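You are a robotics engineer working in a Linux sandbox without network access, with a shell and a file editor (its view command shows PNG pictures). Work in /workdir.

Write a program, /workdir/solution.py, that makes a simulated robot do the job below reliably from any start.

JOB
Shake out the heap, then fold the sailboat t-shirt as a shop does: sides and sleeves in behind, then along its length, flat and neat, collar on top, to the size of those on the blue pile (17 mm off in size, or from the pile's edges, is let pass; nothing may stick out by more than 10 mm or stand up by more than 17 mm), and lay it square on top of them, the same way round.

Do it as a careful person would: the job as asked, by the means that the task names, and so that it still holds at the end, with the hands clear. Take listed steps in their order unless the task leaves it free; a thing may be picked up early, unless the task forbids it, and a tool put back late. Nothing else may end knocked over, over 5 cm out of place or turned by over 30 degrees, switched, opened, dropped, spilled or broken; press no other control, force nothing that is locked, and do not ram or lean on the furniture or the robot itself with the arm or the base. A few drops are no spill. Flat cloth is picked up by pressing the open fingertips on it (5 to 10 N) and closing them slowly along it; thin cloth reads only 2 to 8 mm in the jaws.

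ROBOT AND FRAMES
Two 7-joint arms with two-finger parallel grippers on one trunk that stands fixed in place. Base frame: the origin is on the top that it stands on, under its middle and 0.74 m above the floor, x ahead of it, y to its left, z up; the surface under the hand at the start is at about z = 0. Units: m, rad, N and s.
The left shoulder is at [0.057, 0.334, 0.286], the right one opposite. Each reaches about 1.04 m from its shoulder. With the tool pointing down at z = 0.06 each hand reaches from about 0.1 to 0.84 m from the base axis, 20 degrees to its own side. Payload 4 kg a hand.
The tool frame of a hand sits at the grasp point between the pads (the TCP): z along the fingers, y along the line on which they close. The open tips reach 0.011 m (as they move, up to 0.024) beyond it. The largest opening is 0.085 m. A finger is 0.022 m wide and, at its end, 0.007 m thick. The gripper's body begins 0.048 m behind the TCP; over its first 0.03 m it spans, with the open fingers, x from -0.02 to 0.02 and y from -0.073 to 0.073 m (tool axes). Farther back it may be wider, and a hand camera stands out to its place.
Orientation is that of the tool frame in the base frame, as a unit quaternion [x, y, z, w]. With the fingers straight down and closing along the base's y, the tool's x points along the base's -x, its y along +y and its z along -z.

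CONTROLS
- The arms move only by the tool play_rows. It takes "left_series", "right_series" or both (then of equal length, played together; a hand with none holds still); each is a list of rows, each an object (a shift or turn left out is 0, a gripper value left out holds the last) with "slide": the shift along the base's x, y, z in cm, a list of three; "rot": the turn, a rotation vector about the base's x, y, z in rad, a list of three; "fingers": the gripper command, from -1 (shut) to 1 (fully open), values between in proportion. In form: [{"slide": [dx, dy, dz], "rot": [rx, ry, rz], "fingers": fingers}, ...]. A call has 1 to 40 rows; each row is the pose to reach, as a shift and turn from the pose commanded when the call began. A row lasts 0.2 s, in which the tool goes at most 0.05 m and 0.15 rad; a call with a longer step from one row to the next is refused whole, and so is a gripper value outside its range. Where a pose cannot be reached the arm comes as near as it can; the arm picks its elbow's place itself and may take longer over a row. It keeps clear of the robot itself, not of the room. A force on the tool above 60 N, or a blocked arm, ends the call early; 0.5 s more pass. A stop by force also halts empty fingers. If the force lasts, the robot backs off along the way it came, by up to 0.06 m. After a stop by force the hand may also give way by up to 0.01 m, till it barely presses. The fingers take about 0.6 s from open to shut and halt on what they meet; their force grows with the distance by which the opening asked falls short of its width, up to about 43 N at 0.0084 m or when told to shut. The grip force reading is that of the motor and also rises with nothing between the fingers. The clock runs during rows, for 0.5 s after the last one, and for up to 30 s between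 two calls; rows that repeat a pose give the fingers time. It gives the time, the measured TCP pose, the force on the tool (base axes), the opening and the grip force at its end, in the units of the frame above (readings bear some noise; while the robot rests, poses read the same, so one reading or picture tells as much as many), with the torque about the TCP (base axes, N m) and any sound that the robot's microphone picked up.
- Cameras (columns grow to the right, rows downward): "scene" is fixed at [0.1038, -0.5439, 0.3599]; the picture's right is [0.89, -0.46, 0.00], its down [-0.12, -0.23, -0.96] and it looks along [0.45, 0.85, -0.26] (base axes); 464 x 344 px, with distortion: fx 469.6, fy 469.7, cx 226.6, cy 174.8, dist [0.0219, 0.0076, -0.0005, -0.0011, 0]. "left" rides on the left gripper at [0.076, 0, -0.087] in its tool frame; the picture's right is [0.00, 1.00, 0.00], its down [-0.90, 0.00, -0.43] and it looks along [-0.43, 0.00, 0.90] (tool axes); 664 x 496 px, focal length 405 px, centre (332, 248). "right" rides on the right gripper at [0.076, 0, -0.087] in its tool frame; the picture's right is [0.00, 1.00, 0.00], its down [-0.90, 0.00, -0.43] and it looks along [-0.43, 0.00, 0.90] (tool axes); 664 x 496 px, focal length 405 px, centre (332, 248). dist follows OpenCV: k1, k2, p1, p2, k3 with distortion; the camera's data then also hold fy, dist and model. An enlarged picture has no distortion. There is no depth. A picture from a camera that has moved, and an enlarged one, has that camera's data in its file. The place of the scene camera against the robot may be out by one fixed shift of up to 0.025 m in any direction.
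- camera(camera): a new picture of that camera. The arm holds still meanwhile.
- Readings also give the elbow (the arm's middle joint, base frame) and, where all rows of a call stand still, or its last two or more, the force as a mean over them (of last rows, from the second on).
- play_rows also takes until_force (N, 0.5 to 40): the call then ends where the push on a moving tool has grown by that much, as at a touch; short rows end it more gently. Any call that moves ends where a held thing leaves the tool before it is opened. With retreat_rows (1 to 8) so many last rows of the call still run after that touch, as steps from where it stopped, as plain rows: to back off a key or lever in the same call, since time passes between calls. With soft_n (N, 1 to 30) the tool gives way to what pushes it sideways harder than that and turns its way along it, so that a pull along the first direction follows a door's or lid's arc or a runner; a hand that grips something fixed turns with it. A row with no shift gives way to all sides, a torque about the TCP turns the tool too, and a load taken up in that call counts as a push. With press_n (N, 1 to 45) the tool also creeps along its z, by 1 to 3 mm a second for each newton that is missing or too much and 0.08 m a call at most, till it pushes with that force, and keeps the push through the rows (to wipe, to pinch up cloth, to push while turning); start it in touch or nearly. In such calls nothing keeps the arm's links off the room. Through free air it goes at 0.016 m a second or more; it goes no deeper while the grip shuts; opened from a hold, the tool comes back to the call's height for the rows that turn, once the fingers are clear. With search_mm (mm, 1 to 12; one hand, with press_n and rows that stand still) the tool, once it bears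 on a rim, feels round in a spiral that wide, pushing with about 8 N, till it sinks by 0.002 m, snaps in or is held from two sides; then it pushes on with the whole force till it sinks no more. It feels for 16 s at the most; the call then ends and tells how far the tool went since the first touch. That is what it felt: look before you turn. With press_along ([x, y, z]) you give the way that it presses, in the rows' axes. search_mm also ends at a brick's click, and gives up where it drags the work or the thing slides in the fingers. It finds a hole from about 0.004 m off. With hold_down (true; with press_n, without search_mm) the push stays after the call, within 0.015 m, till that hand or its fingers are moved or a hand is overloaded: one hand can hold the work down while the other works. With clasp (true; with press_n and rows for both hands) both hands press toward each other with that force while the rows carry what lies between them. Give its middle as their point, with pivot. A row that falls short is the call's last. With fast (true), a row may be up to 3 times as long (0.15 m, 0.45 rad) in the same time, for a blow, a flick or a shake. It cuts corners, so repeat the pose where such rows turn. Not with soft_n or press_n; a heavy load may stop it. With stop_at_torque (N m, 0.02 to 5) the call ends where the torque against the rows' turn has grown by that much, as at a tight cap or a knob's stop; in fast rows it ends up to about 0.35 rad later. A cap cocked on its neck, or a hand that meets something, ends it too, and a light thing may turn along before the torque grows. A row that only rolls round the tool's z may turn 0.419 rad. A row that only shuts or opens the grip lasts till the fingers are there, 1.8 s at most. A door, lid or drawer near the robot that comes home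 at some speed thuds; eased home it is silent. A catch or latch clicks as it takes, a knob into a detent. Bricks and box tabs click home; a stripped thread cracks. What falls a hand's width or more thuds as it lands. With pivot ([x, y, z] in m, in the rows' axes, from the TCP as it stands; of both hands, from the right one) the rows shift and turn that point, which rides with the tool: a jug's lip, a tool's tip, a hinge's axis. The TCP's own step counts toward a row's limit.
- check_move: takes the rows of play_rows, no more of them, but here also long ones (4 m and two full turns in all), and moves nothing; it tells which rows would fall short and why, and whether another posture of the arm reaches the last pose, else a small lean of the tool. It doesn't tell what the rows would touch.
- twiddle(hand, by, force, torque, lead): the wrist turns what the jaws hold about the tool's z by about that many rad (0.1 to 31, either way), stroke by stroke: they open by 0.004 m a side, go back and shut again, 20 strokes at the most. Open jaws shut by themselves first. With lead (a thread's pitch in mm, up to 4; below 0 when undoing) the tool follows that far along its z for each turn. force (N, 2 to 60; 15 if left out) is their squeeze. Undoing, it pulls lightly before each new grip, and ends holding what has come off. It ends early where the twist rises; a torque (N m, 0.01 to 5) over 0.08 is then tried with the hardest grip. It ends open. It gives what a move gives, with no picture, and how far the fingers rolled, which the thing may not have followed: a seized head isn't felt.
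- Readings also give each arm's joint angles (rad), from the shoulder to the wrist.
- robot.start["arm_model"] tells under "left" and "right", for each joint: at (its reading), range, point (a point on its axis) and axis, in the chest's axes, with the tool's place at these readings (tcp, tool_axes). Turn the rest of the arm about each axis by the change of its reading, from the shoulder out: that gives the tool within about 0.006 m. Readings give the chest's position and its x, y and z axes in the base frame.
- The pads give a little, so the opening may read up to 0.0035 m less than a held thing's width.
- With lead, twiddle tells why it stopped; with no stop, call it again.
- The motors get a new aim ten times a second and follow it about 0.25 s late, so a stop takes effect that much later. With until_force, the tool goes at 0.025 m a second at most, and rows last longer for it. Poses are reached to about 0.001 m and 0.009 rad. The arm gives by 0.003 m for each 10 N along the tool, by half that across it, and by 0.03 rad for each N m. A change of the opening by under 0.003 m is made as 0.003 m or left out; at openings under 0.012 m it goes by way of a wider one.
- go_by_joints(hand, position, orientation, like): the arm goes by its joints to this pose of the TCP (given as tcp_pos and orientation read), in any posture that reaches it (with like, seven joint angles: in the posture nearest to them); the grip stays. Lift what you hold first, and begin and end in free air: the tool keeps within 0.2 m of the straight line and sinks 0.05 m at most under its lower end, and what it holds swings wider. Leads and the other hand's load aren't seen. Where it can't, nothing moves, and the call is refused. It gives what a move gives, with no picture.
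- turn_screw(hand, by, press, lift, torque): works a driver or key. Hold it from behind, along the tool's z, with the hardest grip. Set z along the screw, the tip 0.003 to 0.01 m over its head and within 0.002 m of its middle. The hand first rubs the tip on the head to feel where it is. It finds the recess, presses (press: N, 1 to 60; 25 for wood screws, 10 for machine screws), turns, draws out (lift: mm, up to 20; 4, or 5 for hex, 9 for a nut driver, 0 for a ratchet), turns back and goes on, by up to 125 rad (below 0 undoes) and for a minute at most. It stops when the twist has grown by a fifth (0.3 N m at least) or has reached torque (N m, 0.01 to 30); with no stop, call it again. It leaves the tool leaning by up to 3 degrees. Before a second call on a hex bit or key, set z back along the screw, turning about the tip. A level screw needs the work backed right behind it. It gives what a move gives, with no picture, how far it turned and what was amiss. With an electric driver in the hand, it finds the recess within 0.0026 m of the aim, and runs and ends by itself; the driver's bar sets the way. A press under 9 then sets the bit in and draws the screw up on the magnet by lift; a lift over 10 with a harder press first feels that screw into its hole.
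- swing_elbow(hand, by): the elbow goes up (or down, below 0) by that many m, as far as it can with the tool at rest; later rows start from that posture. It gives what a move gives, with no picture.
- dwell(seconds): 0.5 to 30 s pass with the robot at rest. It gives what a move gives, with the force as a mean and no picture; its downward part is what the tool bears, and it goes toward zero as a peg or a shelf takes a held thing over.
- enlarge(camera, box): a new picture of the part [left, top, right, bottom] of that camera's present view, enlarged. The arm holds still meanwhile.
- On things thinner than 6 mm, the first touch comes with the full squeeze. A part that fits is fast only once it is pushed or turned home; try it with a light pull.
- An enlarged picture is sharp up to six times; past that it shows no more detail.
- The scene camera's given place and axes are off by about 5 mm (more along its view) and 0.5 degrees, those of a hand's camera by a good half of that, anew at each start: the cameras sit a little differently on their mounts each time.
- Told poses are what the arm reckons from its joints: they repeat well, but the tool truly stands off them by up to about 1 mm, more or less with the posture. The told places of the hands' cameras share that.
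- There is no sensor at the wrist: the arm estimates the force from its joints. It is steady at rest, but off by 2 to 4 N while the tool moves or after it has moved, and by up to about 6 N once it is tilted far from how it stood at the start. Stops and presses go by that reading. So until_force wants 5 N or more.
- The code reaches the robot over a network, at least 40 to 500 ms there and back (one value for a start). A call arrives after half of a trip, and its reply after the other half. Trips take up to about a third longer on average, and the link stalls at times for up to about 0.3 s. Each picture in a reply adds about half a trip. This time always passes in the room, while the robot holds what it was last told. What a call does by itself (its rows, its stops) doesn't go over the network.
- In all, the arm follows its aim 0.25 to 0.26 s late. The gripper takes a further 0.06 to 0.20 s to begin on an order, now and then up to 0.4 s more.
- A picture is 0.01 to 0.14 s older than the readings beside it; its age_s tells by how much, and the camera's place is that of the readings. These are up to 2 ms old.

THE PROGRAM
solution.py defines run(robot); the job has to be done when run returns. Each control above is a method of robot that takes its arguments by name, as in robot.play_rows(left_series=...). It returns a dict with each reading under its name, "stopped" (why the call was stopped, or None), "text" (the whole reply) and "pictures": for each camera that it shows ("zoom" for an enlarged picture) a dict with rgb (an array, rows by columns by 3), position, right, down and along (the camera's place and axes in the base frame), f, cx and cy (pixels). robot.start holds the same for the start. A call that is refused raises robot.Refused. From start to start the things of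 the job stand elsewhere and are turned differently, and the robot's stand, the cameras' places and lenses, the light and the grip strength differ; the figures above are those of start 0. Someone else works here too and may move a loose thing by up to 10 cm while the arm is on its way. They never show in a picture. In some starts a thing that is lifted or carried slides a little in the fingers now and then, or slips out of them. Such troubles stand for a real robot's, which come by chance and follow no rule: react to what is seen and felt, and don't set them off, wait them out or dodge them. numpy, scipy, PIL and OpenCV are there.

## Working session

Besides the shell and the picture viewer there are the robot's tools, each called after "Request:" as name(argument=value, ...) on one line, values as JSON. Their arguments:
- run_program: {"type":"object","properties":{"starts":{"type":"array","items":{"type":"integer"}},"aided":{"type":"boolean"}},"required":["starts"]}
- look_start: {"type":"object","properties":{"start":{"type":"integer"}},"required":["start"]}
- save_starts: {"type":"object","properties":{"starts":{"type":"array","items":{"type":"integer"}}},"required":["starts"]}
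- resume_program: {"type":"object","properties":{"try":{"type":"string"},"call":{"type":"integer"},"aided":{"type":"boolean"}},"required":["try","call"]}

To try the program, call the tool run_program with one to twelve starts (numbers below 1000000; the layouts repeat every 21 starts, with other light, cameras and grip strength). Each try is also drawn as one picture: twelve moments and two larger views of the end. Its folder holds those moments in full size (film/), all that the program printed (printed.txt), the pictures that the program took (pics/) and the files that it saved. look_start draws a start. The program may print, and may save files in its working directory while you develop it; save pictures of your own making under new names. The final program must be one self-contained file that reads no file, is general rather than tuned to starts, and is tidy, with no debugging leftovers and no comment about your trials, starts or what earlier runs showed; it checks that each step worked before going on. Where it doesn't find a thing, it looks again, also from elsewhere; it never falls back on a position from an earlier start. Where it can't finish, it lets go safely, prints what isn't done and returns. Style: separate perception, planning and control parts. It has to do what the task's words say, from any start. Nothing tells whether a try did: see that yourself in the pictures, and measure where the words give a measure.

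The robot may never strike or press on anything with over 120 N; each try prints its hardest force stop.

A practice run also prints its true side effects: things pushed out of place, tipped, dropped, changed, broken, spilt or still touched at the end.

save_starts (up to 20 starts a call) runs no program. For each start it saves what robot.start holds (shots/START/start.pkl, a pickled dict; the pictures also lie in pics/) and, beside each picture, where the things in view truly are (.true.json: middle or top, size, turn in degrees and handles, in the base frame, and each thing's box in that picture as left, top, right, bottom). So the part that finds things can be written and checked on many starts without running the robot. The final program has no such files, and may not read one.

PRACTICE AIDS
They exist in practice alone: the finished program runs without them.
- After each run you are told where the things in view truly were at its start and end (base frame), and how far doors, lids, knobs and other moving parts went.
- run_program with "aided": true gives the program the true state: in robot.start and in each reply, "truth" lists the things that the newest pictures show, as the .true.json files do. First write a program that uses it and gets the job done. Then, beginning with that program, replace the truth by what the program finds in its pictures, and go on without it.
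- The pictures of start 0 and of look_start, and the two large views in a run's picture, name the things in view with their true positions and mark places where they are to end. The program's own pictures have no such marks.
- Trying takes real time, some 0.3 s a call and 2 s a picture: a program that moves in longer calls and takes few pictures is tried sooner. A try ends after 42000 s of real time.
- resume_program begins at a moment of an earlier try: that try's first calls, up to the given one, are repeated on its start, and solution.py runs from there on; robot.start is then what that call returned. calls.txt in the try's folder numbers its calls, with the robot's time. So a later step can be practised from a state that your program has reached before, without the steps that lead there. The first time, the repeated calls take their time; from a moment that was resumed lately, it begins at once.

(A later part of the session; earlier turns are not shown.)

Request:
run_program(starts=[12,33,54,75,18,39,60,81,17,38,59,3], aided=true)

```text
start 12: the program ran to its end; ended at 263 s after 158 calls; force stops 0; side effects: none; picture: runs/014_start12/film.png
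truly, at the start (base frame, m): sailboat t-shirt middle [0.646, -0.05, 0.032], its own corners (two of the hem, then the upper outer ends) [[0.725, -0.05, 0.001], [0.652, -0.054, 0.001], [0.601, 0.051, 0.001], [0.696, -0.13, 0.001]], the middle of its top edge [0.563, -0.023, 0.005], 21% lying open; folded t-shirt middle [0.521, 0.256, 0.031], turned -174.0 degrees; folded t-shirt middle [0.529, 0.244, 0.01], turned -177.0 degrees
truly, at the end (base frame, m): sailboat t-shirt middle [0.532, 0.284, 0.052], its own corners (two of the hem, then the upper outer ends) [[0.605, 0.223, 0.044], [0.451, 0.217, 0.045], [0.46, 0.211, 0.046], [0.616, 0.251, 0.059]], the middle of its top edge [0.551, 0.144, 0.043], 32% lying open; folded t-shirt middle [0.521, 0.256, 0.031], turned -174.0 degrees; folded t-shirt middle [0.529, 0.244, 0.01], turned -177.0 degrees

start 33: the program ran to its end; ended at 199 s after 129 calls; force stops 0; side effects: none; picture: runs/014_start33/film.png
truly, at the start (base frame, m): sailboat t-shirt middle [0.646, -0.05, 0.032], its own corners (two of the hem, then the upper outer ends) [[0.725, -0.05, 0.001], [0.652, -0.054, 0.001], [0.601, 0.051, 0.001], [0.696, -0.13, 0.001]], the middle of its top edge [0.563, -0.023, 0.005], 21% lying open; folded t-shirt middle [0.521, 0.256, 0.031], turned -174.0 degrees; folded t-shirt middle [0.529, 0.244, 0.01], turned -177.0 degrees
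truly, at the end (base frame, m): sailboat t-shirt middle [0.528, 0.278, 0.053], its own corners (two of the hem, then the upper outer ends) [[0.647, 0.21, 0.002], [0.493, 0.192, 0.047], [0.452, 0.215, 0.059], [0.596, 0.246, 0.051]], the middle of its top edge [0.523, 0.156, 0.043], 30% lying open; folded t-shirt middle [0.521, 0.256, 0.031], turned -174.0 degrees; folded t-shirt middle [0.529, 0.244, 0.01], turned -177.0 degrees

start 54: the program ran to its end; ended at 222 s after 154 calls; force stops 0; side effects: none; picture: runs/014_start54/film.png
truly, at the start (base frame, m): sailboat t-shirt middle [0.646, -0.05, 0.032], its own corners (two of the hem, then the upper outer ends) [[0.725, -0.05, 0.001], [0.652, -0.054, 0.001], [0.601, 0.051, 0.001], [0.696, -0.13, 0.001]], the middle of its top edge [0.563, -0.023, 0.005], 21% lying open; folded t-shirt middle [0.521, 0.256, 0.031], turned -174.0 degrees; folded t-shirt middle [0.529, 0.244, 0.01], turned -177.0 degrees
truly, at the end (base frame, m): sailboat t-shirt middle [0.52, 0.289, 0.053], its own corners (two of the hem, then the upper outer ends) [[0.596, 0.233, 0.047], [0.426, 0.237, 0.043], [0.439, 0.235, 0.05], [0.607, 0.256, 0.059]], the middle of its top edge [0.517, 0.151, 0.043], 31% lying open; folded t-shirt middle [0.521, 0.256, 0.031], turned -174.0 degrees; folded t-shirt middle [0.529, 0.244, 0.01], turned -177.0 degrees

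start 75: the program ran to its end; ended at 240 s after 132 calls; force stops 0; side effects: none; picture: runs/014_start75/film.png
truly, at the start (base frame, m): sailboat t-shirt middle [0.646, -0.05, 0.032], its own corners (two of the hem, then the upper outer ends) [[0.725, -0.05, 0.001], [0.652, -0.054, 0.001], [0.601, 0.051, 0.001], [0.696, -0.13, 0.001]], the middle of its top edge [0.563, -0.023, 0.005], 21% lying open; folded t-shirt middle [0.521, 0.256, 0.031], turned -174.0 degrees; folded t-shirt middle [0.529, 0.244, 0.01], turned -177.0 degrees
truly, at the end (base frame, m): sailboat t-shirt middle [0.524, 0.272, 0.053], its own corners (two of the hem, then the upper outer ends) [[0.648, 0.216, 0.014], [0.428, 0.224, 0.057], [0.472, 0.215, 0.054], [0.572, 0.233, 0.048]], the middle of its top edge [0.514, 0.139, 0.042], 34% lying open; folded t-shirt middle [0.521, 0.256, 0.031], turned -174.0 degrees; folded t-shirt middle [0.529, 0.244, 0.01], turned -177.0 degrees

start 18: the program ran to its end; ended at 173 s after 121 calls; force stops 0; side effects: none; picture: runs/014_start18/film.png
truly, at the start (base frame, m): sailboat t-shirt middle [0.62, -0.055, 0.032], its own corners (two of the hem, then the upper outer ends) [[0.699, -0.048, 0.001], [0.627, -0.059, 0.001], [0.567, 0.041, 0.001], [0.678, -0.13, 0.001]], the middle of its top edge [0.536, -0.036, 0.005], 21% lying open; folded t-shirt middle [0.437, 0.267, 0.031], turned 176.0 degrees; folded t-shirt middle [0.436, 0.257, 0.01], turned 173.0 degrees
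truly, at the end (base frame, m): sailboat t-shirt middle [0.366, -0.026, 0.01], its own corners (two of the hem, then the upper outer ends) [[0.405, -0.21, 0.002], [0.253, -0.114, 0.002], [0.171, -0.003, 0.011], [0.552, 0.064, 0.004]], the middle of its top edge [0.376, 0.013, 0.008], 52% lying open

start 39: the program ran to its end; ended at 177 s after 124 calls; force stops 0; side effects: none; picture: runs/014_start39/film.png
truly, at the start (base frame, m): sailboat t-shirt middle [0.62, -0.055, 0.032], its own corners (two of the hem, then the upper outer ends) [[0.699, -0.048, 0.001], [0.627, -0.059, 0.001], [0.567, 0.041, 0.001], [0.678, -0.13, 0.001]], the middle of its top edge [0.536, -0.036, 0.005], 21% lying open; folded t-shirt middle [0.437, 0.267, 0.031], turned 176.0 degrees; folded t-shirt middle [0.436, 0.257, 0.01], turned 173.0 degrees
truly, at the end (base frame, m): sailboat t-shirt middle [0.461, 0.258, 0.055], its own corners (two of the hem, then the upper outer ends) [[0.463, 0.13, 0.049], [0.39, 0.136, 0.056], [0.427, 0.249, 0.047], [0.527, 0.278, 0.053]], the middle of its top edge [0.534, 0.224, 0.074], 28% lying open; folded t-shirt middle [0.437, 0.267, 0.031], turned 176.0 degrees; folded t-shirt middle [0.436, 0.257, 0.01], turned 173.0 degrees

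start 60: the program ran to its end; ended at 205 s after 149 calls; force stops 0; side effects: none; picture: runs/014_start60/film.png
truly, at the start (base frame, m): sailboat t-shirt middle [0.62, -0.055, 0.032], its own corners (two of the hem, then the upper outer ends) [[0.699, -0.048, 0.001], [0.627, -0.059, 0.001], [0.567, 0.041, 0.001], [0.678, -0.13, 0.001]], the middle of its top edge [0.536, -0.036, 0.005], 21% lying open; folded t-shirt middle [0.437, 0.267, 0.031], turned 176.0 degrees; folded t-shirt middle [0.436, 0.257, 0.01], turned 173.0 degrees
truly, at the end (base frame, m): sailboat t-shirt middle [0.435, 0.288, 0.053], its own corners (two of the hem, then the upper outer ends) [[0.467, 0.166, 0.052], [0.375, 0.181, 0.054], [0.397, 0.298, 0.05], [0.489, 0.296, 0.052]], the middle of its top edge [0.418, 0.188, 0.047], 29% lying open; folded t-shirt middle [0.438, 0.279, 0.031], turned 176.0 degrees; folded t-shirt middle [0.436, 0.259, 0.01], turned 173.0 degrees

start 81: the program ran to its end; ended at 192 s after 106 calls; force stops 0; side effects: none; picture: runs/014_start81/film.png
truly, at the start (base frame, m): sailboat t-shirt middle [0.62, -0.055, 0.032], its own corners (two of the hem, then the upper outer ends) [[0.699, -0.048, 0.001], [0.627, -0.059, 0.001], [0.567, 0.041, 0.001], [0.678, -0.13, 0.001]], the middle of its top edge [0.536, -0.036, 0.005], 21% lying open; folded t-shirt middle [0.437, 0.267, 0.031], turned 176.0 degrees; folded t-shirt middle [0.436, 0.257, 0.01], turned 173.0 degrees
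truly, at the end (base frame, m): sailboat t-shirt middle [0.422, -0.128, 0.009], its own corners (two of the hem, then the upper outer ends) [[0.485, -0.326, 0.019], [0.404, -0.349, 0.015], [0.325, -0.075, 0.005], [0.464, 0.009, 0.019]], the middle of its top edge [0.374, 0.061, 0.004], 51% lying open

start 17: the program ran to its end; ended at 226 s after 112 calls; force stops 0; side effects: none; picture: runs/014_start17/film.png
truly, at the start (base frame, m): sailboat t-shirt middle [0.275, -0.418, 0.032], its own corners (two of the hem, then the upper outer ends) [[0.276, -0.497, 0.001], [0.271, -0.424, 0.001], [0.375, -0.372, 0.001], [0.196, -0.47, 0.001]], the middle of its top edge [0.301, -0.335, 0.005], 21% lying open; folded t-shirt middle [0.571, -0.204, 0.031], turned 97.0 degrees; folded t-shirt middle [0.56, -0.213, 0.01], turned 94.0 degrees
truly, at the end (base frame, m): sailboat t-shirt middle [0.42, 0.196, 0.008], its own corners (two of the hem, then the upper outer ends) [[0.372, 0.393, 0.008], [0.462, 0.406, 0.022], [0.518, 0.142, 0.01], [0.362, 0.082, 0.024]], the middle of its top edge [0.437, -0.004, 0.002], 53% lying open; napkin holder middle [0.558, 0.57, 0.011], turned -90.0 degrees

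start 38: the program ran to its end; ended at 180 s after 122 calls; force stops 0; side effects: none; picture: runs/014_start38/film.png
truly, at the start (base frame, m): sailboat t-shirt middle [0.275, -0.418, 0.032], its own corners (two of the hem, then the upper outer ends) [[0.276, -0.497, 0.001], [0.271, -0.424, 0.001], [0.375, -0.372, 0.001], [0.196, -0.47, 0.001]], the middle of its top edge [0.301, -0.335, 0.005], 21% lying open; folded t-shirt middle [0.571, -0.204, 0.031], turned 97.0 degrees; folded t-shirt middle [0.56, -0.213, 0.01], turned 94.0 degrees
truly, at the end (base frame, m): sailboat t-shirt middle [0.582, -0.214, 0.054], its own corners (two of the hem, then the upper outer ends) [[0.53, -0.317, 0.008], [0.505, -0.169, 0.053], [0.511, -0.144, 0.058], [0.561, -0.309, 0.054]], the middle of its top edge [0.454, -0.218, 0.036], 31% lying open; napkin holder middle [0.558, 0.57, 0.011], turned -90.0 degrees; folded t-shirt middle [0.571, -0.204, 0.031], turned 97.0 degrees; folded t-shirt middle [0.56, -0.213, 0.01], turned 94.0 degrees

start 59: the program ran to its end; ended at 173 s after 108 calls; force stops 0; side effects: none; picture: runs/014_start59/film.png
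truly, at the start (base frame, m): sailboat t-shirt middle [0.275, -0.418, 0.032], its own corners (two of the hem, then the upper outer ends) [[0.276, -0.497, 0.001], [0.271, -0.424, 0.001], [0.375, -0.372, 0.001], [0.196, -0.47, 0.001]], the middle of its top edge [0.301, -0.335, 0.005], 21% lying open; folded t-shirt middle [0.571, -0.204, 0.031], turned 97.0 degrees; folded t-shirt middle [0.56, -0.213, 0.01], turned 94.0 degrees
truly, at the end (base frame, m): sailboat t-shirt middle [0.429, 0.081, 0.01], its own corners (two of the hem, then the upper outer ends) [[0.416, 0.294, 0.004], [0.475, 0.174, 0.008], [0.56, 0.076, 0.017], [0.257, 0.019, 0.009]], the middle of its top edge [0.419, 0.026, 0.006], 53% lying open; folded t-shirt middle [0.571, -0.204, 0.031], turned 97.0 degrees; folded t-shirt middle [0.56, -0.213, 0.01], turned 94.0 degrees

start 3: the program ran to its end; ended at 176 s after 115 calls; force stops 0; side effects: none; picture: runs/014_start3/film.png
truly, at the start (base frame, m): sailboat t-shirt middle [0.602, -0.077, 0.032], its own corners (two of the hem, then the upper outer ends) [[0.681, -0.073, 0.001], [0.609, -0.081, 0.001], [0.552, 0.021, 0.001], [0.657, -0.154, 0.001]], the middle of its top edge [0.518, -0.055, 0.005], 21% lying open; folded t-shirt middle [0.394, 0.252, 0.031], turned -166.0 degrees; folded t-shirt middle [0.406, 0.242, 0.01], turned -169.0 degrees
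truly, at the end (base frame, m): sailboat t-shirt middle [0.399, 0.266, 0.058], its own corners (two of the hem, then the upper outer ends) [[0.473, 0.215, 0.046], [0.356, 0.194, 0.051], [0.326, 0.195, 0.054], [0.485, 0.238, 0.061]], the middle of its top edge [0.407, 0.136, 0.041], 31% lying open; folded t-shirt middle [0.394, 0.252, 0.031], turned -166.0 degrees; folded t-shirt middle [0.406, 0.242, 0.01], turned -169.0 degrees
```

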